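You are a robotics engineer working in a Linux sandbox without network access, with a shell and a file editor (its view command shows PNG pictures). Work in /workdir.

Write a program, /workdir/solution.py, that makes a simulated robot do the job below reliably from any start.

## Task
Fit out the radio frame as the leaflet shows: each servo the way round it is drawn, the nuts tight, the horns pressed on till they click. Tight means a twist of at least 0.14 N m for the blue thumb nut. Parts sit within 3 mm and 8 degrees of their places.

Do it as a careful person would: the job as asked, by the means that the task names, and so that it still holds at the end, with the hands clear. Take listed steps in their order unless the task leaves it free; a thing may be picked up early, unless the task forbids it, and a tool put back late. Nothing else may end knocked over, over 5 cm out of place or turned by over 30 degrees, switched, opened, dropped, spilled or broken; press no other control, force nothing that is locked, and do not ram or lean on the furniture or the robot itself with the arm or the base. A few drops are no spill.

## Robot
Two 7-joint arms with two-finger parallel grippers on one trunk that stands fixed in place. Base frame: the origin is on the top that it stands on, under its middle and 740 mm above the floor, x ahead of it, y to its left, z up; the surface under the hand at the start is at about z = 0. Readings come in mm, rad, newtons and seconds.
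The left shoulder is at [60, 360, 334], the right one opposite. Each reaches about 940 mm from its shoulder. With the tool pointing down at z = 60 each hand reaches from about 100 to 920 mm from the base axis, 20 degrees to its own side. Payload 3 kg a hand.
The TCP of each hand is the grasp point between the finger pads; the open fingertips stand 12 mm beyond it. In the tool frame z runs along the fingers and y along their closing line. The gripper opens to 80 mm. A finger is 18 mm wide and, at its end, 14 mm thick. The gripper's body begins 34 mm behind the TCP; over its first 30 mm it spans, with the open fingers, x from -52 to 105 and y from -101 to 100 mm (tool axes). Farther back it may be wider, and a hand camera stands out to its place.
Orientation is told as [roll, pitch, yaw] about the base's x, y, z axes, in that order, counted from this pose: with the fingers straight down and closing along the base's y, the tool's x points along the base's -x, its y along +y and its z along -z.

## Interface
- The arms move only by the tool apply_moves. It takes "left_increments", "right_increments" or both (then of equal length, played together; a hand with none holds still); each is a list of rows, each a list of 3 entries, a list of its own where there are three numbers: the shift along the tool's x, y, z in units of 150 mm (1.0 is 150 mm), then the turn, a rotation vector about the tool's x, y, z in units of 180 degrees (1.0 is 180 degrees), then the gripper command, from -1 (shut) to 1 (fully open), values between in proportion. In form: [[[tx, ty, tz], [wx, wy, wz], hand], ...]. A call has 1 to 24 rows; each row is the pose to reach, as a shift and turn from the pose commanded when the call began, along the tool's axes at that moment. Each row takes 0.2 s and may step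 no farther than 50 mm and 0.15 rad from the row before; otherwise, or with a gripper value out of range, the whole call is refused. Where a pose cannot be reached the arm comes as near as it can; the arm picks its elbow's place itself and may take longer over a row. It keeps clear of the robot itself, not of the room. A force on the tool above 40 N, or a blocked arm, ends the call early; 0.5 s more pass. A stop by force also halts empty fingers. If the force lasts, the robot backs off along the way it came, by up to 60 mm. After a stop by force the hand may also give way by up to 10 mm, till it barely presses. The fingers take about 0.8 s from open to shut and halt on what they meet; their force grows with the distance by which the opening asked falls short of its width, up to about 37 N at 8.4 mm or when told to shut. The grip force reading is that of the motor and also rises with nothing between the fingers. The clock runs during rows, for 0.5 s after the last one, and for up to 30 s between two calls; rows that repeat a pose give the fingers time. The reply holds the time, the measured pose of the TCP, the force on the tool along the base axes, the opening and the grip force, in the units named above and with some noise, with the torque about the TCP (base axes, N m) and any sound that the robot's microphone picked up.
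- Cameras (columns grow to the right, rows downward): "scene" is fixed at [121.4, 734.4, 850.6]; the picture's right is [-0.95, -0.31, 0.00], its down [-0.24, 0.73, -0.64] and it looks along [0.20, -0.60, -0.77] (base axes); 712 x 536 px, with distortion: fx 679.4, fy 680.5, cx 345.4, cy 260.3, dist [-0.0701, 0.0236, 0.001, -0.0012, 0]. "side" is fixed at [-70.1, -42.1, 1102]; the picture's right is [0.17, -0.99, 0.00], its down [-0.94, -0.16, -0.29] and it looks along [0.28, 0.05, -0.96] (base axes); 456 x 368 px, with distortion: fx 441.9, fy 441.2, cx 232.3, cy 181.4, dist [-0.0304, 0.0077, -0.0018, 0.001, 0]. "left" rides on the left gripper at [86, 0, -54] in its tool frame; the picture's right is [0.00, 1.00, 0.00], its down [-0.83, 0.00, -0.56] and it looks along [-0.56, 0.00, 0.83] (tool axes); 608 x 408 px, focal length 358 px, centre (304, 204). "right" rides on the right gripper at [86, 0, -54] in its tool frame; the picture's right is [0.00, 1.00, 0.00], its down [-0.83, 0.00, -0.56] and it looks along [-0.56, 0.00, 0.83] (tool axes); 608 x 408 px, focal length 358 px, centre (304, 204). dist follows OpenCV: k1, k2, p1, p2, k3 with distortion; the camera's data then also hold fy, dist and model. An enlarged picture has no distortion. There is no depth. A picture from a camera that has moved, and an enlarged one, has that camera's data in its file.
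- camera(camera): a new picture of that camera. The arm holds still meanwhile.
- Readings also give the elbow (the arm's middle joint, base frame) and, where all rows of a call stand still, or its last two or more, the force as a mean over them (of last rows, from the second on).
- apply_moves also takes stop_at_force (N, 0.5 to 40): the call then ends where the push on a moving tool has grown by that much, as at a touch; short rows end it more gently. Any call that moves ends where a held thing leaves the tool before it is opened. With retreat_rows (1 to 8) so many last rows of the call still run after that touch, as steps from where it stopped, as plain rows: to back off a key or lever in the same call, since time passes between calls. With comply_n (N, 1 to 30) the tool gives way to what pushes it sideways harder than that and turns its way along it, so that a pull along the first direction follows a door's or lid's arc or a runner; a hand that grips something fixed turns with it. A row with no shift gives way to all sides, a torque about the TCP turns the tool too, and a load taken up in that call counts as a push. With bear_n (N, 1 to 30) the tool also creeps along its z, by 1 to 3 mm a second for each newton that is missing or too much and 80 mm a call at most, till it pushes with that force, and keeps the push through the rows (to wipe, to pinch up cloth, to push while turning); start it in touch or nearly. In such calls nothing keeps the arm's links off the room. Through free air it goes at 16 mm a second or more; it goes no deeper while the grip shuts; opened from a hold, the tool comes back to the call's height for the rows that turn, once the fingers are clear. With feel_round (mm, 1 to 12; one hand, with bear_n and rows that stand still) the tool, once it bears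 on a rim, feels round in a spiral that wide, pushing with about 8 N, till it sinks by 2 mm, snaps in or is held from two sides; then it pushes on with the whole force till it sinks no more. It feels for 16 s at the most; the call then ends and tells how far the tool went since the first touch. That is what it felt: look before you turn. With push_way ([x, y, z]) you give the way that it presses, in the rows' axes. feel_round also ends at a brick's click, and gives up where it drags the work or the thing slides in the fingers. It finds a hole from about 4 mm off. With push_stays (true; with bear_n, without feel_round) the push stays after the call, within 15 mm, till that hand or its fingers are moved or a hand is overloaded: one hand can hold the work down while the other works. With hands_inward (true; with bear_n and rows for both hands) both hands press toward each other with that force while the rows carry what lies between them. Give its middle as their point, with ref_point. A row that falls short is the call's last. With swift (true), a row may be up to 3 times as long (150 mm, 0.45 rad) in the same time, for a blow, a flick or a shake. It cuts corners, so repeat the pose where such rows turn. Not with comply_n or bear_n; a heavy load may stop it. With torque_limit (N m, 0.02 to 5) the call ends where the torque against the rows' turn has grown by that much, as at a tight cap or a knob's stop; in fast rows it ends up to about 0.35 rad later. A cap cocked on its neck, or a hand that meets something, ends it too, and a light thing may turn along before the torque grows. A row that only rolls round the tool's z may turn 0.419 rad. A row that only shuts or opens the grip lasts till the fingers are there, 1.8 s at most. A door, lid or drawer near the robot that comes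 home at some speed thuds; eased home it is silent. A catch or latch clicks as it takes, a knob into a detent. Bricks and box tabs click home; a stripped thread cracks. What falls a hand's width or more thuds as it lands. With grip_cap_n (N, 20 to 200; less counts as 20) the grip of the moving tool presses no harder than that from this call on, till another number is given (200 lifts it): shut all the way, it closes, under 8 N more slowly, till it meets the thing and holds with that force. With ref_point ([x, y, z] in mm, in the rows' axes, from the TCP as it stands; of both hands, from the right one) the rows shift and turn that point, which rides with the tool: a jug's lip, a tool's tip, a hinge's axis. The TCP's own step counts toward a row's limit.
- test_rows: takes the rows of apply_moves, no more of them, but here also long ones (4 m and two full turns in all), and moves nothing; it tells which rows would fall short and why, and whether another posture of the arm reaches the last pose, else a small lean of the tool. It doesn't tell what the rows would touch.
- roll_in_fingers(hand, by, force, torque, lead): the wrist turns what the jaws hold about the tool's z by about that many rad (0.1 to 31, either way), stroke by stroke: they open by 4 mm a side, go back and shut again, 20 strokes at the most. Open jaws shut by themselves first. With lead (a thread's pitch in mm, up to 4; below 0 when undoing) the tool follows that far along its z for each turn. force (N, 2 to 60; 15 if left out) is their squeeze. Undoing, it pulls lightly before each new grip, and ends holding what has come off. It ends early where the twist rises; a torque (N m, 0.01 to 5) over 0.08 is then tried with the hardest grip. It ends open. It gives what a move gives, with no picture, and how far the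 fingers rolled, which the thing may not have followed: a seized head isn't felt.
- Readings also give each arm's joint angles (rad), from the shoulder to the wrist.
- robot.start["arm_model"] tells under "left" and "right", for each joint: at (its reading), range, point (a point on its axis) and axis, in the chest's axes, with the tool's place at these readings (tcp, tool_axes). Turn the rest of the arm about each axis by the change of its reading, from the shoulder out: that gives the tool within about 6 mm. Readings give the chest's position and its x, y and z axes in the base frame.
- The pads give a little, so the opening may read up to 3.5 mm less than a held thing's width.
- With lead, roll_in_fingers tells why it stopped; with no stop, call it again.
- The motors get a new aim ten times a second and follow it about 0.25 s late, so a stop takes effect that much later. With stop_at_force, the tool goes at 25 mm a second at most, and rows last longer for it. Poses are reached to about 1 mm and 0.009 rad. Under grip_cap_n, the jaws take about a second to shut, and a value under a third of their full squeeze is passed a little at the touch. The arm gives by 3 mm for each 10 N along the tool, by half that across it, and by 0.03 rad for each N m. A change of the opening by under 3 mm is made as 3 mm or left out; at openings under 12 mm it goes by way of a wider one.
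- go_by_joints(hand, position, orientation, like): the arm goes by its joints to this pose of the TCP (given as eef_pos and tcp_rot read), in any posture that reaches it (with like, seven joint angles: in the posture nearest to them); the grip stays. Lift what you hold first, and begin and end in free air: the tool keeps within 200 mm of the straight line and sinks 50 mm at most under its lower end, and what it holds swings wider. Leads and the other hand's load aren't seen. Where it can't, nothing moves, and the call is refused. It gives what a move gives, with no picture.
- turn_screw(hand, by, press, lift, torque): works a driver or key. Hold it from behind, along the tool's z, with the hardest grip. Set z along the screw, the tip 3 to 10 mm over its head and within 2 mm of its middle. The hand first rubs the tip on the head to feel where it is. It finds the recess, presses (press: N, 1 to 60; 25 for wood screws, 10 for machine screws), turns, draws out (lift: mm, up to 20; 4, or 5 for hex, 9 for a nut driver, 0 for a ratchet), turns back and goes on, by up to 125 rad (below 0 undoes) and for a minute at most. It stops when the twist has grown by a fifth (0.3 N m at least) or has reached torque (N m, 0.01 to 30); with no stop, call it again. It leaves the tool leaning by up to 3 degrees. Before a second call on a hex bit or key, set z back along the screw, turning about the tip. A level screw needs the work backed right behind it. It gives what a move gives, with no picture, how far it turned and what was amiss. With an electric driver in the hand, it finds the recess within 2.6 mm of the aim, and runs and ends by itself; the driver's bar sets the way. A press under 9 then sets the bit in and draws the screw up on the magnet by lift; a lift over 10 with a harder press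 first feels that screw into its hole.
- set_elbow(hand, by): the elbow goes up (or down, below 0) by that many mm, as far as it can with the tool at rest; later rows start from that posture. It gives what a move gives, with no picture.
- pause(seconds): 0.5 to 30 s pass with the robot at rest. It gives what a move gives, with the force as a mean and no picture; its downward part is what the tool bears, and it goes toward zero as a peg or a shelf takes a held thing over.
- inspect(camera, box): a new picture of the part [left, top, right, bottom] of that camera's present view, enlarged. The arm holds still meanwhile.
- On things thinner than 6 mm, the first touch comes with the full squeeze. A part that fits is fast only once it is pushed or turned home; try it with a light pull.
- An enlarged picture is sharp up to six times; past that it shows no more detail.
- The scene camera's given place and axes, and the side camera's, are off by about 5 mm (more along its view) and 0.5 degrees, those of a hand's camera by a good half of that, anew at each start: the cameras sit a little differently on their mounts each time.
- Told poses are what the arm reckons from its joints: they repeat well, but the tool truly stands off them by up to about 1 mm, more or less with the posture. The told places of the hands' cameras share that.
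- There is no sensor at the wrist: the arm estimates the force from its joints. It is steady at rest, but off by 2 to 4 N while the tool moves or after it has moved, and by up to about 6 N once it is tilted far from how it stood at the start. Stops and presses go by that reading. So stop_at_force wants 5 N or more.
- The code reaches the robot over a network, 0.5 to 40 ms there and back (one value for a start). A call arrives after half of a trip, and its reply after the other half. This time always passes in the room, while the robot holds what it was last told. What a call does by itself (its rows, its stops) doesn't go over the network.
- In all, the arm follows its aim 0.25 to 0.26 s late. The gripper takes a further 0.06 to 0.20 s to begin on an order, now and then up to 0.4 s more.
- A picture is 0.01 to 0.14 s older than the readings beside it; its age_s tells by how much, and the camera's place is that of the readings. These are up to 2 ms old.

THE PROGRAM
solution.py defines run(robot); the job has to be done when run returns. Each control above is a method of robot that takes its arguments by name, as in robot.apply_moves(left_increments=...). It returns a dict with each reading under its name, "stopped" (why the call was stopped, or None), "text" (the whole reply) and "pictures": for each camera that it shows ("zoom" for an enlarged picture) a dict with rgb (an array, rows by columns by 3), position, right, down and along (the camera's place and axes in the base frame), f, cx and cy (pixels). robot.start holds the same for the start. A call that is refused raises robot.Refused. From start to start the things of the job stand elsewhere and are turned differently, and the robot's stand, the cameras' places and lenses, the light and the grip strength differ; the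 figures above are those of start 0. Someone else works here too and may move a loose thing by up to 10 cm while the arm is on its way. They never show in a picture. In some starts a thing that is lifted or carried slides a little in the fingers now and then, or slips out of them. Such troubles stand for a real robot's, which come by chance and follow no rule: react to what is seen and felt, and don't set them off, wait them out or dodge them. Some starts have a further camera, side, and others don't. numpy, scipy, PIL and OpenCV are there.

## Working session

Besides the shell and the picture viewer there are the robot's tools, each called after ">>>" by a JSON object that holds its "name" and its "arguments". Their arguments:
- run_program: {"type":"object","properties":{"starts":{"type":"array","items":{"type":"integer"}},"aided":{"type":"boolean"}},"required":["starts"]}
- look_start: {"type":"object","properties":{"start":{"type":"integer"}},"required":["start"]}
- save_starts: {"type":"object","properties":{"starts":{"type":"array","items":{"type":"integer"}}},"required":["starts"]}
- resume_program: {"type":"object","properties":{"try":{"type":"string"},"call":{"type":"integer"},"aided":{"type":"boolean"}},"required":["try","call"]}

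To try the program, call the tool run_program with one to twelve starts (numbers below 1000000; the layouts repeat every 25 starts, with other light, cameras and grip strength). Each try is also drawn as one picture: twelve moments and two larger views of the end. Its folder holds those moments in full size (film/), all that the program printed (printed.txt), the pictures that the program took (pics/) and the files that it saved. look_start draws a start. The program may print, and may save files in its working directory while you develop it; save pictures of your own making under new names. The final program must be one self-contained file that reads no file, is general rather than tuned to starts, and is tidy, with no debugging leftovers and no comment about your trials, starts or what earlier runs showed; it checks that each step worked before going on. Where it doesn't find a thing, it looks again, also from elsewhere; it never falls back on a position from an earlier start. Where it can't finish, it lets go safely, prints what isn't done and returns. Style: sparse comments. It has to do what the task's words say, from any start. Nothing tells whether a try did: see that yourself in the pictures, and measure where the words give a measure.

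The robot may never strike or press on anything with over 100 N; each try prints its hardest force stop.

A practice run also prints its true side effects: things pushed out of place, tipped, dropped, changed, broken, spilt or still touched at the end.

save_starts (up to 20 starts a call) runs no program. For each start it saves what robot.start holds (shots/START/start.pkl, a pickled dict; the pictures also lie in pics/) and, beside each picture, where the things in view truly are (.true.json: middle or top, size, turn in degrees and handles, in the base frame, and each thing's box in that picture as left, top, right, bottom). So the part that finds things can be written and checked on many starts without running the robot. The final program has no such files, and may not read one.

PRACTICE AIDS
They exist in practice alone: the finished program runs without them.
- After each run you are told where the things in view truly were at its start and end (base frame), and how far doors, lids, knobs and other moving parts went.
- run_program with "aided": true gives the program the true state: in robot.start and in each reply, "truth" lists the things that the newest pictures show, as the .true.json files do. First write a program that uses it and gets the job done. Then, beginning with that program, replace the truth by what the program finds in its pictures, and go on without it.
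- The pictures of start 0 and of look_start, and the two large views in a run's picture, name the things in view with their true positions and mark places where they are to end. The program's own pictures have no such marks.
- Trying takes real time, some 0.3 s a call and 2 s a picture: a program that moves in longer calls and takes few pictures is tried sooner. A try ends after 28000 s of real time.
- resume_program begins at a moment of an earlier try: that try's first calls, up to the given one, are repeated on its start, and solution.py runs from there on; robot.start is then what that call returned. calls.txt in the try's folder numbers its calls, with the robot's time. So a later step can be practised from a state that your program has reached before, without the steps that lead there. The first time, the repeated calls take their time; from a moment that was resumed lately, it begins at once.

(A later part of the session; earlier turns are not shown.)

```bash
cd /workdir && cat src/h_job.py
```

```text
# ---------------------------------------------------------------- the job

STROKE, FREE_TURN = 4.6, 33.
TIGHT_TORQUE = .17


class Job:
    def __init__(self, robot):
        self.rig = Rig(robot)
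        self.bench = Bench(self.rig)
        self.carried = self.held = None

    def steps(self):
        """The leaflet's steps in order, as a kind of part and its seat on the frame."""
        sides = self.bench.shaft_sides
        return ([(SERVO, shift(0, y, -SERVO.entry) @ turn_z(np.pi * (sides[y] < 0))) for y in SLOTS]
                + [(BAR, shift(x, 0, 2.4) @ turn_z(np.pi / 2)) for x in (-27, 27)]
                + [(NUT, shift(x, y, NUT_LOOSE)) for x, y in STUDS]
                + [(HORN, shift(SHAFT_AT * sides[y], y, HORN_LOOSE)) for y in SLOTS]
                + [(RECEIVER, shift(y=RECEIVER_AT)), (BATTERY, shift(y=BATTERY_AT)), (WEIGHT, shift(y=WEIGHT_AT))])

    def run(self):
        left = [kind.name for kind, count in KIT.items() for _ in range(count)]
        try:
            self.draw_back()
            self.bench.take_stock()
            for kind, seat in self.steps():
                self.install(kind, seat)
                left.remove(kind.name)
            print('The radio frame is fitted out.')
        except Trouble as trouble:
            print(f'Not done: {", ".join(left)} ({trouble}).')
        try:
            self.free_hand()
            for hand in HANDS:
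                self.rig.park(hand, self.bench.bounds())
        except Trouble as trouble:
            print(f'The arms are not parked ({trouble}).')

    def draw_back(self):
        for hand in HANDS:
            x, _, z = self.rig.tool(hand)[:3, 3]
            self.rig.line(hand, shift(z=max(320 - z, 0)) @ self.rig.aim[hand], 40)
            self.rig.line(hand, shift(x=min(430 - x, 0)) @ self.rig.aim[hand], 40)

    def install(self, kind, seat):
        bench, part, failures = self.bench, None, []
        self.rig.sounds, bench.unlucky = '', []
        for _ in range(24):
            bench.whim = min(.4 * len(failures), 1.5)
            try:
                self.recover()
                if part not in bench.parts:
                    part = self.choose(kind, seat)
                bench.measure(part)
                if not self.sits(part, seat):
                    move = plan(bench, part, seat, 1)
                    move = move if move and move.cost < 8 else plan(bench, part, seat)
                    nudge = (move is None or move.take_cost > 8) and plan_nudge(bench, part)
                    if nudge:
                        self.nudge(part, *nudge)
                        continue
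                    if move is None:
                        raise Trouble(f'no hand can bring the {kind.name} to its place')
                    self.pick(part, move)
                    self.put(part, move, seat)
                    if not move.final:
                        continue
                if kind is NUT:
                    self.tighten(part, seat)
                elif kind is HORN:
                    self.press(part)
                part.seat = seat
                return
            except Trouble as trouble:
                failures.append(trouble)
                bench.unlucky += bench.visited
                if len(failures) == 12:
                    raise
        raise Trouble(f'the {kind.name} does not get to its place')

    def choose(self, kind, seat):
        """The part that is easiest to fit, unless one has fallen on the frame and is in the way there."""
        bench = self.bench
        bench.search([kind])
        parts = [part for part in bench.parts if part.kind is kind and part.seat is None]
        if not parts:
            raise Trouble(f'no {kind.name} is to be found')
        fallen = [part for part in parts if bench.on_frame(part.centre)]
        return min(fallen or parts, key=lambda part: getattr(plan(bench, part, seat, 1), 'cost', 99))

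    def sits(self, part, seat):
        off = part.kind.offsets(part.T, self.bench.frame @ seat)
        return norm(off[:, :2]).max() < 3.5 and -7 < off[:, 2].max() < 2.2

    # -- picking and placing

    def close_look(self, hand, kind, T):
        return self.rig.look(hand, kind.centre(T), min(2 * kind.radius + 24, 999 if kind is BAR else 100))

    def sight(self, hand, part, play=LEVEL):
        """The part's pose as it shows from where the hand is; it has to be about where it is thought to be."""
        kind, view = part.kind, self.close_look(hand, part.kind, part.T)
        screens = self.bench.screens(part.centre, part)
        if view.sees(carry(part.T, kind.skin[:, :3]), screens).mean() < .12:
            return part.T
        T = fit(kind.shape, part.T, [view], (3, 2, 1.2, .8, .5), play, screens=screens)
        if likeness(kind.shape, T, [view], screens) < .35 or kind.mismatch(T, part.T) > 3.5:
            raise Trouble(f'the {kind.name} has moved')
        return T

    def lower(self, hand, goal, stride=5., force=7):
        """Moves gently to a pose; returns by how much a touch made it stop short."""
        self.rig.line(hand, goal, stride, stop_at_force=force)
        return self.rig.tool(hand)[2, 3] - goal[2, 3]

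    def check_grip(self, move, kind):
        if not -4 < self.rig.gap(move.hand) - move.width < 2:
            raise Trouble(f'the {kind.name} is not in the fingers')

    def pick(self, part, move):
        rig, hand, kind = self.rig, move.hand, part.kind
        self.bench.go(hand, move.take_posture)
        T = self.sight(hand, part)
        tool, part.T = T @ inv(part.T) @ move.take_tool, T
        above = headroom(tool, min(kind.bottom(T), tool[2, 3] - 20)) @ tool
        rig.opening[hand] = min(move.width + SPARE, 80)
        rig.line(hand, above)
        rig.check_reach(hand, tool)
        if self.lower(hand, tool) > 2.5:
            raise Trouble(f'the fingers met something beside the {kind.name}')
        rig.grip(hand, 0)
        self.check_grip(move, kind)
        try:
            part.T = kind.twin(self.sight(hand, part, STILL), T)
        except Trouble:
            if len(self.bench.unlucky) < 3:
                raise
        self.carried, self.held = (part, move), inv(rig.tool(hand)) @ part.T
        skin = kind.skin[::len(kind.skin) // 40]
        rig.load[hand] = np.c_[carry(self.held, skin[:, :3]), skin[:, 3] + 2]
        stopped = rig.line(hand, above, 5, stop_at_force=14)['stopped']
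        self.check_grip(move, kind)
        if stopped:
            raise Trouble(f'the {kind.name} does not come free')

    def nudge(self, part, hand, posture, tool, way):
        """Slides a part along the ground with the shut fingertips."""
        rig, on_top = self.rig, carry(tool, [(x, 0, FINGERTIP) for x in (-9, 9)])[:, 2].min() > part.centre[2]
        self.bench.go(hand, posture)
        self.sight(hand, part)
        rig.grip(hand, 0)
        rig.check_reach(hand, tool)
        if self.lower(hand, shift(z=4 * on_top) @ tool) > 2.5:
            raise Trouble(f'the fingers met something beside the {part.kind.name}')
        if on_top:
            self.lower(hand, shift(z=-6) @ tool, 1.2, 6)
            rig.line(hand, shift(z=-1.5) @ rig.aim[hand])
        self.lower(hand, shift(*way) @ rig.aim[hand], 4, 16 if on_top else 7)
        part.T = shift(*(rig.tool(hand) - tool)[:2, 3]) @ part.T
        rig.line(hand, shift(*-2 * unit(way)) @ rig.aim[hand])
        self.rise(hand)

    def sight_load(self, part, hand):
        """Finds how the part sits in the fingers now; it may have slid down or turned between them."""
        kind, tool = part.kind, self.rig.tool(hand)
        before, pads = tool @ self.held, pose(upright(tool), carry(tool, 7 * Z))
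        view = self.close_look(hand, kind, before)

        def from_start(slide, play, odds):
            T = fit(kind.shape, pads @ slide @ inv(pads) @ before, [view], (2.5, 1.5, 1, .7, .5), play, pads)
            return (odds - .15 * apart(T, before)[1]) * edge_share(kind.shape, T, view, doubt=40), T

        sliding, turning = (.3, 1, 3, .002, 2e-4, .01), (.3, 1, 3, .005, .1, .01)
        found = [from_start(shift(), play, odds) for play, odds in ((sliding, 1), (turning, .94), (STILL, 1.13))]
        if kind.mismatch(found[-1][1], before) > .8:
            found.pop()
        if max(edge_share(kind.shape, T, view) for _, T in found) < .7:
            found += [from_start(shift(x, 0, z) @ turn_y(angle), turning, .94 - .02 * abs(x))
                      for x in (0, -4, 4) for z in (0, -4, -8) for angle in np.linspace(-.72, .72, 9)]
        T = max(found, key=lambda entry: entry[0])[1]
        if edge_share(kind.shape, T, view) < .38:
            raise Trouble(f'the {kind.name} sits awry in the fingers')
        self.held = kind.twin(inv(tool) @ T, self.held)
        return view

    def sight_seat(self, part, hand, seat):
        """Looks at the held part and at the frame; returns the pose in which the part will sit."""
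        bench, close = self.bench, self.sight_load(part, hand)
        load = part.kind.shape.placed(self.rig.tool(hand) @ self.held)
        seen = bench.track_frame([self.rig.look(hand), close], load)
        mouths = carry(seat, [(x, 0, part.kind.entry) for x in (BAR_HOLES if part.kind is BAR else [0])])
        nearest = min(mouths, key=lambda point: norm(carry(bench.frame, point) - close.tool[:3, 3]))
        expected, mouth = carry(bench.frame, nearest), carry(seen, nearest)
        if part.kind is HORN:
            servo = min((p for p in bench.parts if p.kind is SERVO), key=lambda p: norm(p.centre - mouth))
            T = fit(SERVO.shape, seen @ servo.seat, [close], (1.2, .8, .5), STILL,
                    screens=load + bench.screens(servo.centre, servo))
            mouth = carry(T, SHAFT_AT * X + 43 * Z)
        return shift(*close.on_level(close.project(mouth), expected[2]) - expected) @ bench.frame @ seat

    def put(self, part, move, seat):
        self.bench.go(move.hand, move.leave_posture)
        self.check_grip(move, part.kind)
        if move.final:
            home = self.insert(part, move, seat)
            self.let_go(part, move)
            part.T = part.kind.twin(home, part.T)
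            part.T = self.sight(move.hand, part, (1, 1, .1, .02, .02, .02))
            if not self.sits(part, seat):
                raise Trouble(f'the {part.kind.name} does not sit in its place')
        else:
            self.set_down(part, move)

    def set_down(self, part, move):
        hand, goal = move.hand, move.leave_tool
        try:
            self.sight_load(part, hand)
            upright = part.kind.twin(move.target, goal @ self.held) @ inv(self.held)
            self.approach(part, move, upright, 12)
            goal = upright
        except Trouble:
            self.check_grip(move, part.kind)
        self.lower(hand, shift(z=-3) @ goal, 2, 6)
        self.let_go(part, move)

    def approach(self, part, move, goal, height):
        rig, hand = self.rig, move.hand
        if not np.isfinite(crowding(shift(z=1.5)[None] @ goal, move.width, self.bench.fixed(part), [], SPARE - 3, 0.)[0]):
            raise Trouble(f'the {part.kind.name} has slid too far in the fingers')
        rig.line(hand, shift(z=max(rig.aim[hand][2, 3] - goal[2, 3], height)) @ goal)
        rig.check_reach(hand, goal)
        if self.lower(hand, shift(z=height) @ goal) > 2.5:
            raise Trouble(f'something is in the way of the {part.kind.name}')

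    def insert(self, part, move, seat):
        rig, hand, kind = self.rig, move.hand, part.kind
        like, enough = move.leave_tool @ self.held, min(kind.entry / 2, 2.2)
        home = self.sight_seat(part, hand, seat)
        for spiral in (2.5, 3.5, 4.5):
            self.approach(part, move, kind.twin(home, like) @ inv(self.held), kind.entry + 9)
            home = self.sight_seat(part, hand, seat)
            goal = kind.twin(home, like) @ inv(self.held)
            self.lower(hand, shift(z=kind.entry + 2) @ goal, 1)
            if self.lower(hand, shift(z=-2) @ goal, 1.2, 6) - 2 > enough:
                rig.rows(hand, [np.eye(4)] * 2, bear_n=8, feel_round=spiral, push_way=(-goal[2, :3]).tolist())
                self.lower(hand, shift(z=goal[2, 3] - 2 - rig.aim[hand][2, 3]) @ rig.aim[hand], 1.2, 6)
            self.check_grip(move, kind)
            if rig.tool(hand)[2, 3] - goal[2, 3] < enough:
                return home
        raise Trouble(f'the {kind.name} does not go in')

    def let_go(self, part, move):
        part.T = self.rig.tool(move.hand) @ self.held
        self.rig.grip(move.hand, min(move.width + SPARE - 1, 80))
        self.carried, self.rig.load[move.hand] = None, NO_LOAD
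        self.rise(move.hand)

    def rise(self, hand):
        """Lifts an empty hand clear of everything and opens it."""
        rig = self.rig
        if rig.gap(hand) > rig.opening[hand] + 3:
            rig.grip(hand, min(rig.gap(hand) + SPARE, 80))
        if rig.aim[hand][2, 3] < CRUISE + 15:
            rig.line(hand, headroom(rig.aim[hand], rig.aim[hand][2, 3] - 35) @ rig.aim[hand], 12)
        if rig.opening[hand] < 80:
            rig.grip(hand, 80)

    def free_hand(self):
        """Gets the hand empty and clear after a failed step."""
        rig, hand = self.rig, self.rig.active
        if self.carried:
            part, move = self.carried
            if rig.grip(hand, 0) < 2:
                self.let_go(part, move)
                self.bench.forget(part)
            else:
                rig.line(hand, headroom(rig.aim[hand], part.kind.bottom(rig.aim[hand] @ self.held)) @ rig.aim[hand], 8)
                self.put(part, way_out(self.bench, part, move), None)
        else:
            self.rise(hand)

    def recover(self):
        self.free_hand()
        if self.bench.frame_lost:
            self.bench.find_frame()

    # -- fastening

    def stand_over(self, part, height, opening, stroke=0.):
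        """Brings a plumb hand above a round part, wound back for a stroke of the wrist; returns it with its pose."""
        bench = self.bench
        tools = np.array([shift(*part.T[:3, 3] + height * UP) @ turn_z(yaw * DEG) @ DOWN for yaw in range(0, 360, 30)])
        costs = crowding(tools, opening, bench.fixed(part), bench.loose(part), 0.)
        hand, q = bench.best_posture([(cost, hand, shift(z=40) @ tool)
                                      for cost, tool in zip(costs, tools) for hand in HANDS if cost < np.inf])
        arm = self.rig.arms[hand]
        if stroke:
            q = np.r_[q[:6], arm.limits[6].mean() - arm.sign[6] * stroke / 2]
        bench.go(hand, q)
        bench.visited = [(hand, shift(z=40) @ tool) for tool in tools]
        return hand, arm.tool_poses(q)[0]

    def sight_nut(self, hand, part, seat):
        """Finds how far down its stud a nut is."""
        self.bench.track_frame([self.rig.look(hand)], part.solids())
        part.T = shift(*(self.bench.frame @ seat)[:2, 3], part.T[2, 3])
        part.T = self.sight(hand, part, (.1, .1, 2, 2e-4, 2e-4, 2e-4))

    def tighten(self, part, seat):
        """Spins a nut down with long strokes of the wrist, then pulls it up to its torque."""
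        rig, grip_at, wide = self.rig, 16., 30.
        for _ in range(4):
            hand, above = self.stand_over(part, grip_at, wide, STROKE)
            self.sight_nut(hand, part, seat)
            tool = pose(above[:3, :3], part.T[:3, 3] + grip_at * UP)
            rig.opening[hand] = wide
            rig.check_reach(hand, tool)
            if self.lower(hand, tool, 3) > 2:
                raise Trouble('the fingers met something beside the thumb nut')
            if part.T[2, 3] < FRAME_TOP + NUT_LOOSE - 1.5:
                part.turned = FREE_TURN
            while part.turned + STROKE < FREE_TURN:
                if not 16 < rig.grip(hand, 0) < 23:
                    raise Trouble('the thumb nut is not in the fingers')
                part.turned += STROKE
                self.roll(hand, STROKE, PITCH * STROKE / (2 * np.pi))
                rig.grip(hand, wide)
                self.roll(hand, -STROKE)
            reply = rig.call('roll_in_fingers', hand=hand, by=14, lead=PITCH, torque=TIGHT_TORQUE)
            rig.aim[hand] = rig.tool(hand)
            tight = 'torque' in (reply['stopped'] or '')
            part.T = shift(*rig.tool(hand)[:3, 3] - grip_at * UP)
            self.rise(hand)
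            self.sight_nut(hand, part, seat)
            if tight and self.sits(part, seat) and part.T[2, 3] < FRAME_TOP + NUT_TIGHT + 2.2:
                return
        raise Trouble('the thumb nut does not get tight')

    def roll(self, hand, angle, feed=0.):
        shares = np.linspace(0, 1, int(abs(angle) / .4) + 2)[1:]
        reply = self.rig.rows(hand, [shift(z=feed * share) @ turn_z(angle * share) for share in shares])
        if reply['stopped']:
            self.rig.grip(hand, self.rig.gap(hand) + SPARE)
            raise Trouble(reply['stopped'])

    def press(self, part):
        """Presses a horn home with the shut fingertips."""
        rig = self.rig
        hand, above = self.stand_over(part, HORN_HEIGHT + FINGERTIP, 0)
        tool = pose(above[:3, :3], part.T[:3, 3] + (HORN_HEIGHT + FINGERTIP) * UP)
        rig.grip(hand, 0)
        self.lower(hand, shift(z=4) @ tool)
        for force in (20, 23, 27):
            if 'snap' not in rig.sounds:
                rig.line(hand, shift(z=3) @ tool)
                self.lower(hand, shift(z=-3 - force / 2) @ tool, .9, force)
        self.rise(hand)
        if 'snap' not in rig.sounds:
            raise Trouble('the servo horn did not click')


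def run(robot):
    Job(robot).run()
```

```bash
cd /workdir && cat src/e_rig.py
```

```text
# ---------------------------------------------------------------- the robot

PARKED = np.array([0, -1.17, 0, 2.52, 0, 1.79, 0])
FOLDED = np.array([0, -1.1, 0, 2.82, 0, 1.42, 0])
READY = np.array([0, -.6, 0, 2.65, 0, 1.09, 0])
JOINT_WEIGHTS = np.array([1, 1.5, 1, 1, .5, .5, .3])
NO_LOAD = np.zeros((0, 4))


def shortest_path(nodes, clear):
    """Joins the first posture to the second by way of the others, testing only the steps that matter."""
    length = norm((nodes[:, None] - nodes) * JOINT_WEIGHTS) + .25
    length[1, 1] = 0
    queue, reached = [(0., 0., [0])], set()
    while queue:
        _, gone, path = heapq.heappop(queue)
        last = path[-1]
        if last in reached or (last and not clear(*nodes[path[-2:]])):
            continue
        if last == 1:
            return nodes[path]
        reached.add(last)
        for k in set(range(len(nodes))) - reached:
            heapq.heappush(queue, (gone + length[last, k] + length[k, 1], gone + length[last, k], path + [k]))
    return None


class Rig:
    """Both arms and their cameras, with planned moves that keep clear of given solids."""

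    def __init__(self, robot):
        self.robot, self.now = robot, robot.start
        chest = np.array(self.now['chest position'], float)
        self.arms = {hand: Arm(self.now['arm_model'][hand], chest) for hand in HANDS}
        self.lens = {hand: self.now['pictures'][hand] for hand in HANDS}
        self.camera = {hand: inv(self.tool(hand)) @ camera_pose(self.lens[hand]) for hand in HANDS}
        self.aim = {hand: self.tool(hand) for hand in HANDS}
        self.white = {hand: np.ones(3) for hand in HANDS}
        self.opening = {hand: 80. for hand in HANDS}
        self.load = {hand: NO_LOAD for hand in HANDS}
        self.trail = {hand: [] for hand in HANDS}
        self.parked, self.raised_from = {hand: FOLDED for hand in HANDS}, {}
        self.active, self.sounds, self.chance = 'left', '', np.random.default_rng(0)
        self.body = [post(0, 0, 54, (0, 42)), block((-115, 69), (-26, 26), (72, 116)),
                     block((-200, 0), (-30, 30), (0, 900))]
        for x, y, z in (arm.shoulder for arm in self.arms.values()):
            self.body += [post(x, y, 80, (0, 25)), post(x, y, 68, (0, z)),
                          block((x - 155, x + 10), (y - 95, y + 95), (0, 110))]

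    def call(self, name, **arguments):
        try:
            reply = getattr(self.robot, name)(**arguments)
        except self.robot.Refused as refusal:
            raise Trouble(f'{name} was refused: {refusal}') from None
        if 'left_eef_pos' in reply:
            self.now = reply
        self.sounds += f" {reply.get('heard') or ''}".rstrip()
        return reply

    def tool(self, hand):
        R = Rotation.from_euler('xyz', self.now[hand + '_tcp_rot']).as_matrix()
        return pose(R, self.now[hand + '_eef_pos']) @ DOWN

    def joints(self, hand):
        return np.array(self.now[hand + '_joint angles'], float)

    def gap(self, hand):
        return self.now[hand + '_finger_gap']

    def force(self, hand):
        return np.array(self.now[hand + '_ft_force'], float)

    # -- planning

    def hand_spheres(self, hand):
        return np.vstack([PALM, finger_spheres(self.gap(hand)), self.load[hand]])

    def arm_gaps(self, hand, q, solids, twin_at):
        """For each posture, the links' clearance from the solids, and from the berth that the robot gives itself."""
        own, twin = self.arms[hand].sphere_centres(q), self.arms[other(hand)].sphere_centres(twin_at)
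        wide = RADII + BERTHS

        def between(first, others):
            return (norm(own[:, first:, None] - others[:, None]) - wide[first:, None] - wide[:others.shape[1]]).min((1, 2))

        outer = clearance(own[:, 4:len(LINKS)], LINKS[4:, 5], solids + self.body) - 8
        return outer, np.min([between(11, own[:, :5]) - 5, between(4, twin),
                              clearance(own[:, 9:], wide[9:] + 20, self.body[3:]),
                              2 * clearance(own[:, 9:], wide[9:] + 30, self.body[4::3]),
                              clearance(own[:, 4:], RADII[4:] + 8, self.body[:3])], 0)

    def posture(self, hand, T, solids, near=None, pull=.12):
        """The least awkward clear posture for a pose, as (cost, joints), or None."""
        arm, best = self.arms[hand], (np.inf, None)
        q = arm.postures(T)
        strain = arm.strain(q)
        cost = strain + pull * norm(q - (self.joints(hand) if near is None else near))
        order = np.argsort(cost)
        order = order[strain[order] < 2.2]
        for some in (order[:1], order[1:25:2], order[25::3]):
            some = some[cost[some] < best[0] - .1]
            if len(some):
                outer, inner = self.arm_gaps(hand, q[some], solids, self.parked[other(hand)])
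                total = np.where((outer > 10) & (inner > -20), cost[some] + 12 * ramp(inner, 35, -20) ** 2, np.inf)
                best = min(best, (total.min(), q[some[total.argmin()]]), key=lambda entry: entry[0])
        return None if best[1] is None else best

    def whole_gap(self, hand, q, solids, twin_at):
        T, spheres = self.arms[hand].tool_poses(q), self.hand_spheres(hand)
        outer, inner = self.arm_gaps(hand, q, solids, twin_at)
        return np.minimum(clearance(spread(T, spheres), spheres[:, 3], solids + self.body), outer + 6), inner

    def choose_parking(self, solids):
        for hand, inward in zip(HANDS, (.2, .8)):
            lifts = [np.linspace(FOLDED, PARKED, 8) + turn * np.eye(7)[0] for turn in np.linspace(inward, -.5, 14)]
            self.parked[hand] = max(lifts, key=lambda q: min(self.whole_gap(hand, q, solids, PARKED)[0].min(), 12))[-1]

    def route(self, hand, goal, solids):
        """Postures that lead to the goal in straight, clear joint moves."""
        arm, start = self.arms[hand], self.joints(hand)

        def gaps(q):
            return np.transpose(self.whole_gap(hand, q, solids, self.joints(other(hand))))

        def clear(a, b):
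            q = np.linspace(a, b, int(np.abs(a - b)[:6].max() / .03 + abs(a - b)[6] / .15) + 3)
            z = arm.tool_poses(q)[:, 2, 3]
            return z.min() > min(z[0], z[-1]) - 35 and np.all(gaps(q) > need)

        need = np.minimum(14, gaps(np.array([start, goal])).min(0) - 3)
        vias = [start + share * (goal - start) + rise * np.array([0, -1, 0, -.3, 0, 1.3, 0])
                for share in (0, .25, .5, .75, 1) for rise in (.1, .25, .5)]
        vias += [np.r_[end[0], shape[1:6], end[6]] for end in (start, goal) for shape in (READY, FOLDED)]
        for q in np.linspace(start, goal, 7):
            T = arm.tool_poses(q)[0]
            T[2, 3] = max(T[2, 3], 200)
            vias += sorted(arm.postures(T, .1), key=lambda lifted: norm(lifted - q))[:1]
        vias += self.trail[hand][-10:]
        chance, ready = self.chance, np.r_[READY[:6], goal[6]]
        for extra, slack in ((0, 0), (40, 0), (100, 8), (100, 12)):
            need = need - (slack / 4, slack)
            vias += list(chance.dirichlet((1, 1, 1), extra) @ (start, goal, ready) + chance.normal(0, .3, (extra, 7)))
            nodes = np.clip(vias, arm.limits[:, 0] + .08, arm.limits[:, 1] - .08)
            nodes = nodes[arm.tool_poses(nodes)[:, 2, 3] < 450]
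            path = shortest_path(np.vstack([start, goal, nodes[np.all(gaps(nodes) > need + 4, 1)]]), clear)
            if path is not None:
                return path
        raise Trouble(f'no clear way for the {hand} arm')

    # -- moving

    def hop(self, hand, a, b):
        """Goes from one posture to the next; what the robot refuses is done in halves, and at last by rows."""
        T = self.arms[hand].tool_poses(b)[0]
        try:
            reply = self.call('go_by_joints', hand=hand, position=T[:3, 3].tolist(), like=b.tolist(),
                              orientation=Rotation.from_matrix((T @ DOWN)[:3, :3]).as_euler('xyz').tolist())
            self.aim[hand] = self.tool(hand) if reply['stopped'] else T
        except Trouble:
            if np.max(np.abs(b - a) * JOINT_WEIGHTS) > .3:
                self.hop(hand, a, (a + b) / 2)
                return self.hop(hand, (a + b) / 2, b)
            self.check_reach(hand, T)
            reply = self.line(hand, T)
        if reply['stopped']:
            raise Trouble(reply['stopped'])

    def follow(self, hand, goal, solids):
        if hand in self.raised_from:
            self.line(hand, self.raised_from.pop(hand), 40)
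        path = self.route(hand, goal, solids)
        for first, last in zip(path, path[1:]):
            legs = np.linspace(first, last, int(np.abs(last - first)[:6].max() / 1.2) + 2)
            for a, b in zip(legs, legs[1:]):
                self.hop(hand, a, b)
                self.trail[hand].append(a)

    def park(self, hand, solids):
        T = self.arms[hand].tool_poses(self.parked[hand])[0]
        if apart(T, self.tool(hand))[0] > 10:
            self.follow(hand, np.r_[self.parked[hand][0], FOLDED[1:]], solids)
            self.raised_from[hand] = self.aim[hand]
            self.line(hand, T, 40)

    def travel(self, hand, goal, solids):
        """Takes an arm to a posture, with the other one parked out of its way."""
        self.park(other(hand), solids)
        self.active = hand
        self.follow(hand, goal, solids)

    def increments(self, hand, steps):
        command = float(np.clip(self.opening[hand] / 40 - 1, -1, 1))
        return {hand + '_increments': [[(T[:3, 3] / 150).tolist(), (rotvec(T) / np.pi).tolist(), command] for T in steps]}

    def steps_to(self, hand, goal, stride):
        way = inv(self.aim[hand]) @ goal
        d = np.r_[way[:3, 3], rotvec(way)]
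        n = int(np.clip(np.ceil(max(norm(d[:3]) / stride, norm(d[3:]) / .12)), 1, 24))
        return [twist(d * i / n) for i in range(1, n + 1)]

    def check_reach(self, hand, goal):
        if 'fall short' in self.call('test_rows', **self.increments(hand, self.steps_to(hand, goal, 20)))['text']:
            raise Trouble(f'the {hand} hand would fall short')

    def rows(self, hand, steps, **options):
        """Plays poses given in the tool's present axes."""
        reply = self.call('apply_moves', **self.increments(hand, steps), **options)
        if reply['stopped'] and 'as far along' in reply['stopped']:
            way = steps[-1][:3, 3]
            share = carry(inv(self.aim[hand]), self.tool(hand)[:3, 3]) @ way / max(way @ way, 1e-6)
            self.aim[hand] = self.aim[hand] @ twist(share * np.r_[way, rotvec(steps[-1])])
        elif reply['stopped'] or 'bear_n' in options or 'comply_n' in options:
            self.aim[hand] = self.tool(hand)
        else:
            self.aim[hand] = self.aim[hand] @ steps[-1]
        return reply

    def line(self, hand, goal, stride=20., **options):
        return self.rows(hand, self.steps_to(hand, goal, stride), **options)

    def grip(self, hand, opening, **options):
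        self.opening[hand] = opening
        self.rows(hand, [np.eye(4)] * 2, **options)
        return self.gap(hand)

    # -- seeing

    def look(self, hand, centre=None, width=None):
        """A picture from a hand's camera, enlarged to so many mm round a point if one is given."""
        tool = self.tool(hand)
        if centre is None:
            picture = self.call('camera', camera=hand)['pictures'][hand]
        else:
            whole = View(self.lens[hand], tool, self.camera[hand])
            centre = np.array(centre, float)
            size = whole.size * np.clip(width * whole.f / whole.depth(centre) / whole.size[1], 1 / 6, 1)
            corner = np.clip(whole.project(centre) - size / 2, 0, whole.size - size)
            picture = self.call('inspect', camera=hand, box=np.r_[corner, corner + size].tolist())['pictures']['zoom']
        fingers = [solid.moved(tool) for solid in finger_solids(self.gap(hand))]
        return View(picture, tool, self.camera[hand], fingers, self.white[hand])
```

```bash
cd /workdir && cat src/f_bench.py
```

```text
# ---------------------------------------------------------------- finding things on the bench

FAR = 3000
SURE = .62
TABLE = block((-FAR, FAR), (-FAR, FAR), (-100, 0))
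CLUTTER = block((-FAR, FAR), (-FAR, FAR), (-100, 70))
MAT = block((-140, 140), (-370, 370), (-30, 0))
BENCH_TOP = block((-340, 330), (-640, 660), (-30, 100))
PEG = [post(0, 0, 6, (-12, -.5))]
RACKS = [block((x - 5, x + 5), (-23, 23), (-12, -.5)) for x in (-55, 55)]
FITTED_FRAME = block((-30, 30), (-150, 205), (-40, 10))
FRAME_SOLIDS = ([block((-x, x), y, (-40, 0)) for x, y in ((50, (-135, 180)), (41, (-172, 205)), (30, (205, 226)))]
                + [block((-27, 27), (RECEIVER_AT - 17, RECEIVER_AT + 17), (0, 6)),
                   block((-40, 40), (BATTERY_AT - 21, BATTERY_AT + 21), (0, 8)), post(0, WEIGHT_AT, 16, (0, 8))]
                + [post(x, y, 3, (0, 24)) for x, y in STUDS])


def surroundings(x, right, left):
    """The walls on the right and behind, the next table on the left and the shelf above, as room to keep out of."""
    return [block((-FAR, FAR), (-FAR, right), (0, FAR)), block((x + 380, FAR), (-FAR, FAR), (0, FAR)),
            block((-FAR, FAR), (left, FAR), (0, 120)), block((x, FAR), (-FAR, FAR), (720, FAR))]


class Part:
    def __init__(self, kind, T, score):
        self.kind, self.T, self.score = kind, T, score
        self.seat, self.turned = None, 0.

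    @property
    def centre(self):
        return self.kind.centre(self.T)

    def solids(self):
        return self.kind.shape.placed(self.T)


class Bench:
    """What is known of the things in front of the robot, and the looks that find it out."""

    def __init__(self, rig):
        self.rig = rig
        self.parts, self.stands, self.last_seen = [], [], []
        self.frame = self.mat = self.shaft_sides = None
        self.room = surroundings(305, -517, 520)
        self.leaflet = [block((450, FAR), (-FAR, FAR), (0, 130)), block((520, FAR), (-FAR, FAR), (0, 268))]
        self.whim, self.visited, self.unlucky, self.frame_lost = 0., [], [], False

    def fixed(self, without=None):
        solids = [TABLE] + self.stands
        if self.frame is not None:
            solids += [MAT.moved(self.mat)] + [solid.moved(self.frame) for solid in FRAME_SOLIDS]
        return solids + [s for p in self.parts if p.seat is not None and p is not without for s in p.solids()]

    def loose(self, without=None):
        solids = self.room + self.leaflet + self.rig.body
        return solids + [s for p in self.parts if p.seat is None and p is not without for s in p.solids()]

    def bounds(self, stooping=False):
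        """What the arms keep clear of on their way from place to place, or where they reach down."""
        ground = [CLUTTER.moved(shift(z=-32)), FITTED_FRAME.moved(self.frame)] if stooping else [CLUTTER]
        return ground + self.room + self.leaflet

    def screens(self, point, without=None, radius=90):
        return [s for s in self.fixed(without)[1:] + self.loose(without) if s.distance(point) < radius]

    def on_frame(self, point):
        return any(solid.distance(carry(inv(self.frame), point) * (1, 1, 0)) < 5 for solid in FRAME_SOLIDS)

    def levels(self, point, without=None):
        """The heights at which something may rest near a point, lowest first."""
        inset = -MAT.moved(self.mat @ shift(z=15)).distance(np.r_[point[:2], MAT_TOP])
        solids = [s.moved(self.frame) for s in FRAME_SOLIDS] + [s for p in self.parts if p is not without for s in p.solids()]
        tops = [s.T[2, 3] + np.abs(s.T[2, :3]) @ s.half for s in solids if s.distance(np.r_[point[:2], s.T[2, 3]]) < 10]
        tops += [FRAME_TOP + NUT_LOOSE for stud in STUDS if norm(carry(inv(self.frame), point)[:2] - stud) < 10]
        return [0.] * int(inset < 14) + [MAT_TOP, STAND_TOP] * int(inset > -5) + sorted(tops)

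    def go(self, hand, q):
        self.visited = [(hand, self.rig.arms[hand].tool_poses(q)[0])]
        self.rig.travel(hand, q, self.bounds())

    def misgivings(self, hand, T):
        """An extra cost that makes a new attempt differ from those that failed."""
        return self.whim * self.rig.chance.random() + sum(
            3 * ramp(np.dot(apart(T, failed), (1 / 40, 3)), 1, 0) for by, failed in self.unlucky if by == hand)

    def best_posture(self, choices):
        """Of (cost, hand, tool pose) choices the easiest one, as (hand, joints)."""
        rig, best = self.rig, (np.inf,)
        choices = [(cost + .6 * (hand != rig.active) + self.misgivings(hand, T), hand, T) for cost, hand, T in choices]
        for cost, hand, T in sorted(choices, key=lambda choice: choice[0]):
            spheres = rig.hand_spheres(hand)
            if cost < best[0] and clearance(carry(T, spheres[:, :3]), spheres[:, 3], self.bounds() + rig.body) > 16:
                found = rig.posture(hand, T, self.bounds())
                if found and cost + found[0] < best[0]:
                    best = (cost + found[0], hand, found[1])
        if len(best) == 1:
            raise Trouble('no arm gets there')
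        return best[1:]

    def vantage(self, point, distance, slants, hands=HANDS, yaws=range(0, 360, 30), unlike=(), without=None):
        """Brings a camera to look at a point, at one of the slants from the vertical; returns its hand."""
        choices, screens = [], [s for s in self.screens(point, without, 300) if s.distance(point) > 12]
        for hand, yaw, slant, farther in itertools.product(hands, yaws, slants, (0, 60, 130)):
            T = turn_z(yaw * DEG) @ turn_y((CAMERA_SLANT - slant) * DEG) @ DOWN
            camera = T @ self.rig.camera[hand]
            eye = point - (distance + farther) * camera[:3, 2]
            apart_by = min([np.arccos(camera[:3, 2] @ view.T[:3, 2] - 1e-9) for view in unlike] + [np.pi]) / DEG
            if apart_by > 22:
                hidden = any(solid.hides(point[None], eye, 6)[0] for solid in screens)
                cost = .15 * slants.index(slant) + farther / 100 + 3 * hidden + 1.5 * ramp(apart_by, 45, 22)
                choices.append((cost, hand, shift(*eye - camera[:3, 3]) @ T))
        hand, q = self.best_posture(choices)
        self.go(hand, q)
        return hand

    # -- the mat, the frame and the leaflet

    def take_stock(self):
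        views = self.persist(self.overview)
        for hand in HANDS:
            self.persist(self.calibrate, hand)
            for view in views[hand]:
                view.T = view.tool @ self.rig.camera[hand]
        self.spot_mat(views['left'] + views['right'], self.frame)
        self.persist(self.read_leaflet)
        self.search(KIT)

    def persist(self, step, *arguments):
        """Tries a look again, from other places, if it fails."""
        for whim in (0., 1., 2., 3.):
            self.whim = whim
            try:
                return step(*arguments)
            except Trouble as trouble:
                reason = trouble
            finally:
                self.whim = 0.
        raise reason

    def overview(self):
        rig, views = self.rig, {}
        for hand, side in (('right', -1), ('left', 1)):
            views[hand] = [rig.look(self.vantage(np.array([310., side * y, 0]), 430, (0, 12, 24), [hand],
                                                 range(-60, 61, 30))) for y in (310, 70)]
            white = np.float32(white_of(views[hand]))
            rig.white[hand] = rig.white[hand] * white
            for view in views[hand]:
                view.rgb, view.cache = view.rgb / white, {}
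        frame = self.spot_frame(views['left'] + views['right'])
        self.spot_mat(views['left'] + views['right'], frame)
        x, y = self.mat[:2, 3]
        self.frame, self.room = frame, surroundings(x + 15, y - 665, y + 665)
        self.leaflet = [solid.moved(shift(x - 300)) for solid in self.leaflet]
        rig.choose_parking(self.bounds())
        return views

    def spot_mat(self, views, frame):
        mats = [T for T in footprint(views, 'green', MAT_TOP) if apart(T, frame)[0] < 250]
        if not mats:
            raise Trouble('the mat is not to be seen')
        self.mat = mats[0] @ turn_z(np.pi * (mats[0][0, 0] < 0))

    def spot_frame(self, views):
        def best_view(T):
            return max(views, key=lambda view: view.sees(carry(T, FRAME.edges[:, :3])).sum())

        found = []
        for patch, way in itertools.product(footprint(views, 'wood', FRAME_TOP), (0, np.pi)):
            poses = [patch @ turn_z(way) @ shift(y=-27) @ turn_z(angle * DEG) for angle in range(-8, 9, 2)]
            score, T = sweep(FRAME, np.zeros(3), poses, [best_view(poses[4])], 130, 3.)[0]
            view = best_view(T)
            T = fit(FRAME, T, [view], (6, 4, 2, 1.5), LEVEL)
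            seen = fit(FRAME, T, [view], (4, 2, 1.5, 1), (5, 5, 5, .01, .01, .01))
            fitted = [s for p in self.parts if p.seat is not None for s in p.kind.shape.placed(T @ p.seat)]
            found.append((score * edge_share(FRAME, seen, view, fitted), T))
        score, T = max(found, key=lambda entry: entry[0], default=(0, None))
        if score < .38:
            raise Trouble('the radio frame is not to be seen')
        return T

    def move_frame(self, T):
        for part in self.parts:
            if part.seat is not None:
                part.T = T @ inv(self.frame) @ part.T
        self.frame = T

    def find_frame(self):
        self.move_frame(self.spot_frame([self.rig.look(self.vantage(self.frame[:3, 3], 400, (0, 12, 24)))]))
        self.frame_lost = False

    def track_frame(self, views, screens=()):
        """Follows a small slide of the frame; returns its pose as this camera sees it."""
        screens = [*screens, *(s for p in self.parts if p.seat is not None for s in p.solids())]

        def from_start(slide, reaches):
            T = fit(FRAME, self.frame @ slide, views, reaches, LEVEL, screens=screens)
            seen = fit(FRAME, T, views, (1, .8, .6), (1, 1, .3, .002, .002, .002), screens=screens)
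            return edge_share(FRAME, seen, views[0], screens) - .01 * apart(T, self.frame)[0], T, seen

        fits = [from_start(shift(), (1.5, 1))]
        if fits[0][0] < .85:
            fits += [from_start(shift(x, y), (4, 3, 2, 1)) for x in (-4, 0, 4) for y in (-4, 0, 4)]
        share, T, seen = max(fits, key=lambda entry: entry[0])
        if share < .55:
            self.frame_lost = True
            raise Trouble('the radio frame has moved')
        self.move_frame(shift(*T[:2, 3], FRAME_TOP) @ turn_z(heading(T)))
        return seen

    def calibrate(self, hand):
        rig, views = self.rig, []
        shoulder = rig.arms[hand].shoulder
        point = min(carry(self.frame, np.outer(np.arange(-80, 141, 20), Y)),
                    key=lambda p: abs(norm((p - shoulder)[:2]) - 430))
        outward = np.arctan2(*(point - shoulder)[1::-1]) / DEG
        for yaw, slant in ((-90, 24), (0, 0), (0, 24), (0, 44), (90, 24)):
            self.vantage(point, 190, (slant, slant - 8, slant + 8), [hand], outward + yaw + np.array([0, -10, 10]))
            views.append(rig.look(hand))
        start = fit(FRAME, self.frame, views, (12, 8), LEVEL)
        mount, T = calibrate(FRAME, start, views, (14, 12, 10, 8, 8, 6, 5, 4, 3, 2, 1.5, 1, .8))
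        if min(edge_share(FRAME, fit(FRAME, T, [view], (1,), LEVEL), view) for view in views) < .7:
            raise Trouble('the radio frame does not look as it should')
        rig.camera[hand], self.frame = mount, shift(*T[:2, 3], FRAME_TOP) @ turn_z(heading(T))

    def read_leaflet(self):
        """Finds the leaflet behind the mat, and from its plan view on which side each servo's shaft goes."""
        behind = self.mat @ shift(170, 0, -MAT_TOP)
        hand = self.vantage(carry(behind @ SHEET, (110, 0, 0)), 440, (44, 52, 36), yaws=(0, -15, 15))
        view = self.rig.look(hand)
        poses = [behind @ shift(0, y) @ turn_z(yaw * DEG) @ SHEET for y in range(-160, 161, 40) for yaw in range(-6, 7, 2)]
        fits = [fit(LEAFLET, T, [view], (10, 6, 4, 2), LEVEL)
                for _, T in sweep(LEAFLET, 150 * X, poses, [view], 50, 2.5)[:4]]
        sheet = max(fits, key=lambda T: edge_share(LEAFLET, T, view))
        self.shaft_sides = shaft_sides(self.rig.look(hand, carry(sheet, PLAN_AT), 95), sheet)
        self.leaflet = [block((-2, 299), (-212, 212), (-130, 2)).moved(sheet)]

    # -- the loose parts

    def missing(self, kinds, score=0.):
        return [kind for kind in kinds if sum(p.kind is kind and p.score > score for p in self.parts) < KIT[kind]]

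    def note(self, new):
        """Lists a part, unless a likelier one is known to be there; tells whether it did."""
        rivals = [p for p in self.parts if norm((p.centre - new.centre) * (1, 1, .4)) < 16
                  and (p.kind is new.kind or p.seat is None)]
        if all(p.score < new.score for p in rivals):
            self.parts = [p for p in self.parts if p not in rivals] + [new]
        return new in self.parts

    def forget(self, part):
        self.parts.remove(part)
        self.last_seen = [np.r_[part.centre[:2], MAT_TOP]]

    def search(self, kinds):
        """Looks over the bench, and again from elsewhere, until all parts of these kinds are found."""
        near = carry(self.mat, [(-10, -300, 0), (0, -60, 0), (-110, 130, 0), (-10, 340, 0)])
        far = carry(self.mat, [(-120, 520, 0), (120, 520, 0), (-190, 0, 0), (110, -480, 0), (-110, -480, 0)])
        here = self.last_seen[0] if self.last_seen else self.rig.tool(self.rig.active)[:3, 3]
        near, far = (sorted(spots, key=lambda spot: norm(spot - here)) for spots in (near, far))
        looks = ([(spot, 330, (0, 12, 24), True) for spot in self.last_seen]
                 + [(spot, 420, (0, 12, 24), bool(self.last_seen)) for spot in near + far]
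                 + [(spot, 330, (34, 44, 24), True) for spot in self.last_seen + near + far])
        self.last_seen = []
        for spot, distance, slants, thorough in looks:
            if not self.missing(kinds):
                return
            with suppress(Trouble):
                self.scan(self.vantage(spot, distance, slants), distance, thorough)

    def scan(self, hand, distance, thorough):
        """Takes one look, and a closer one at each spot that has the colour of a missing part."""
        def known():
            return [solid for part in self.parts for solid in part.solids()
                    if part.score > SURE and (part.seat is None or part.kind in kinds)]

        whole = self.rig.look(hand)
        masks = self.rig.body + self.leaflet + [solid.moved(self.frame) for solid in FRAME_SOLIDS if not thorough]
        fitted = [solid for part in self.parts if part.seat is not None for solid in part.solids()]
        for clue in ('red', 'blue', 'yellow', 'white', 'lime', 'black'):
            kinds, misses = [kind for kind in KIT if clue in kind.clues], 0
            size = max(kind.radius for kind in kinds)
            for uv in whole.blobs(clue, distance, masks + known()) if self.missing(kinds, SURE) else ():
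                spot = whole.on_level(uv, FRAME_TOP + 10)
                if not self.on_frame(spot):
                    spot = whole.on_level(uv, 22)
                if misses > 2 + 2 * thorough + 2 * (clue == 'black') or not self.missing(kinds, SURE):
                    break
                if (BENCH_TOP.moved(self.mat).distance(spot) > 0 or not whole.inside(uv, 8)
                        or whole.covered(uv[None], known(), 5.)[0]):
                    continue
                view = self.rig.look(hand, spot, 3.2 * size)
                view.screens += [solid for solid in known() if solid.distance(spot) < 2 * size + 30]
                found = [Part(kind, *kind.recognise([view], spot, max(kind.radius, 16), self.levels(spot), fitted, tumbled))
                         for kind in kinds for tumbled in {False, thorough}]
                part = max(found, key=lambda part: part.score)
                shown = view.sees(carry(part.T, part.kind.skin[:, :3])).mean()
                part.score *= min(shown + (.4 if thorough else .1), 1) ** 2
                misses += not (part.score > (.45 if thorough else .55) and self.note(part))

    def measure(self, part, again=True):
        """Fixes a part's pose from two sides."""
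        kind, views = part.kind, []
        for _ in range(2):
            hand = self.vantage(part.centre, max(195, 160 + kind.radius), (34, 44, 24, 10, 55), unlike=views, without=part)
            views.append(self.rig.look(hand, part.centre, 2 * kind.radius + 36))
            views[-1].screens += [s for p in self.parts if p.kind is kind and p.seat is not None for s in p.solids()]
        levels, screens = self.levels(part.centre, part), self.screens(part.centre, part)
        T, score = kind.recognise(views, part.centre, 20, levels, screens)
        if score < .62:
            T, score = max((T, score), kind.recognise(views, part.centre, 20, levels, screens, True),
                           key=lambda entry: entry[1])
        if again and .3 < score < .7 and norm(kind.centre(T) - part.centre) > 12:
            part.T = T
            return self.measure(part, False)
        alone = [likeness(kind.shape, fit(kind.shape, T, [view], play=LEVEL, screens=screens), [view], screens)
                 for view in views]
        mistaken = any(p is not part and p.kind is kind and norm(p.centre - kind.centre(T)) < 6 for p in self.parts)
        if score < .45 or min(alone) < .3 or mistaken:
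            self.forget(part)
            raise Trouble(f'the {kind.name} is not where it was')
        part.T, part.score = T, 1.
        if abs(kind.bottom(T) - STAND_TOP) < .5:
            under = shift(*part.centre[:2], STAND_TOP) @ turn_z(heading(T))
            self.stands += [solid.moved(under) for solid in (PEG if kind.round else RACKS)]


def shaft_sides(view, sheet):
    """Reads the plan view: its nuts give the scale, its battery the nose, and its horns the shafts."""
    x, y = np.meshgrid(np.arange(-30, 30, .25), np.arange(-55, 55, .25), indexing='ij')
    grid = np.stack([x, y, 0 * x], -1) + PLAN_AT

    def colour(points):
        return sample(view.blurred(1), view.project(carry(sheet, points)))

    picture = colour(grid)
    paper = np.median(picture.reshape(-1, 3), 0)
    hue, saturation = hue_and_saturation(picture * paper.mean() / paper)
    blue = np.uint8((np.abs(hue) > 145 * DEG) & (saturation > .15))
    count, _, stats, middles = cv2.connectedComponentsWithStats(cv2.morphologyEx(blue, cv2.MORPH_CLOSE, np.ones((3, 3))))
    largest = 1 + np.argsort(-stats[1:, cv2.CC_STAT_AREA])[:4]
    if count < 5 or stats[largest, cv2.CC_STAT_AREA].min() < 50:
        raise Trouble('the plan on the leaflet is not to be seen')
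    nuts = grid[0, 0] + .25 * np.c_[middles[largest, ::-1], np.zeros(4)]
    middle = nuts.mean(0)
    scale = np.abs(nuts - middle).mean(0) / (*STUDS[-1], 1)

    def drawn(x, y):
        return colour(middle + scale * (np.array([x, y, 0]) + 3 * rot(2, np.arange(6))[:, :, 0])).mean(0)

    greenness = [end[1] / end[0] for end in (drawn(0, BATTERY_AT), drawn(0, -BATTERY_AT))]
    nose = 1 if greenness[0] > greenness[1] else -1
    light = {y: np.log(drawn(16 * nose, y * nose).sum() / drawn(-16 * nose, y * nose).sum()) for y in SLOTS}
    if abs(scale[0] / scale[1] - 1) > .2 or min(map(abs, light.values())) < .3:
        raise Trouble('the plan on the leaflet cannot be read')
    return {y: int(np.sign(value)) for y, value in light.items()}
```

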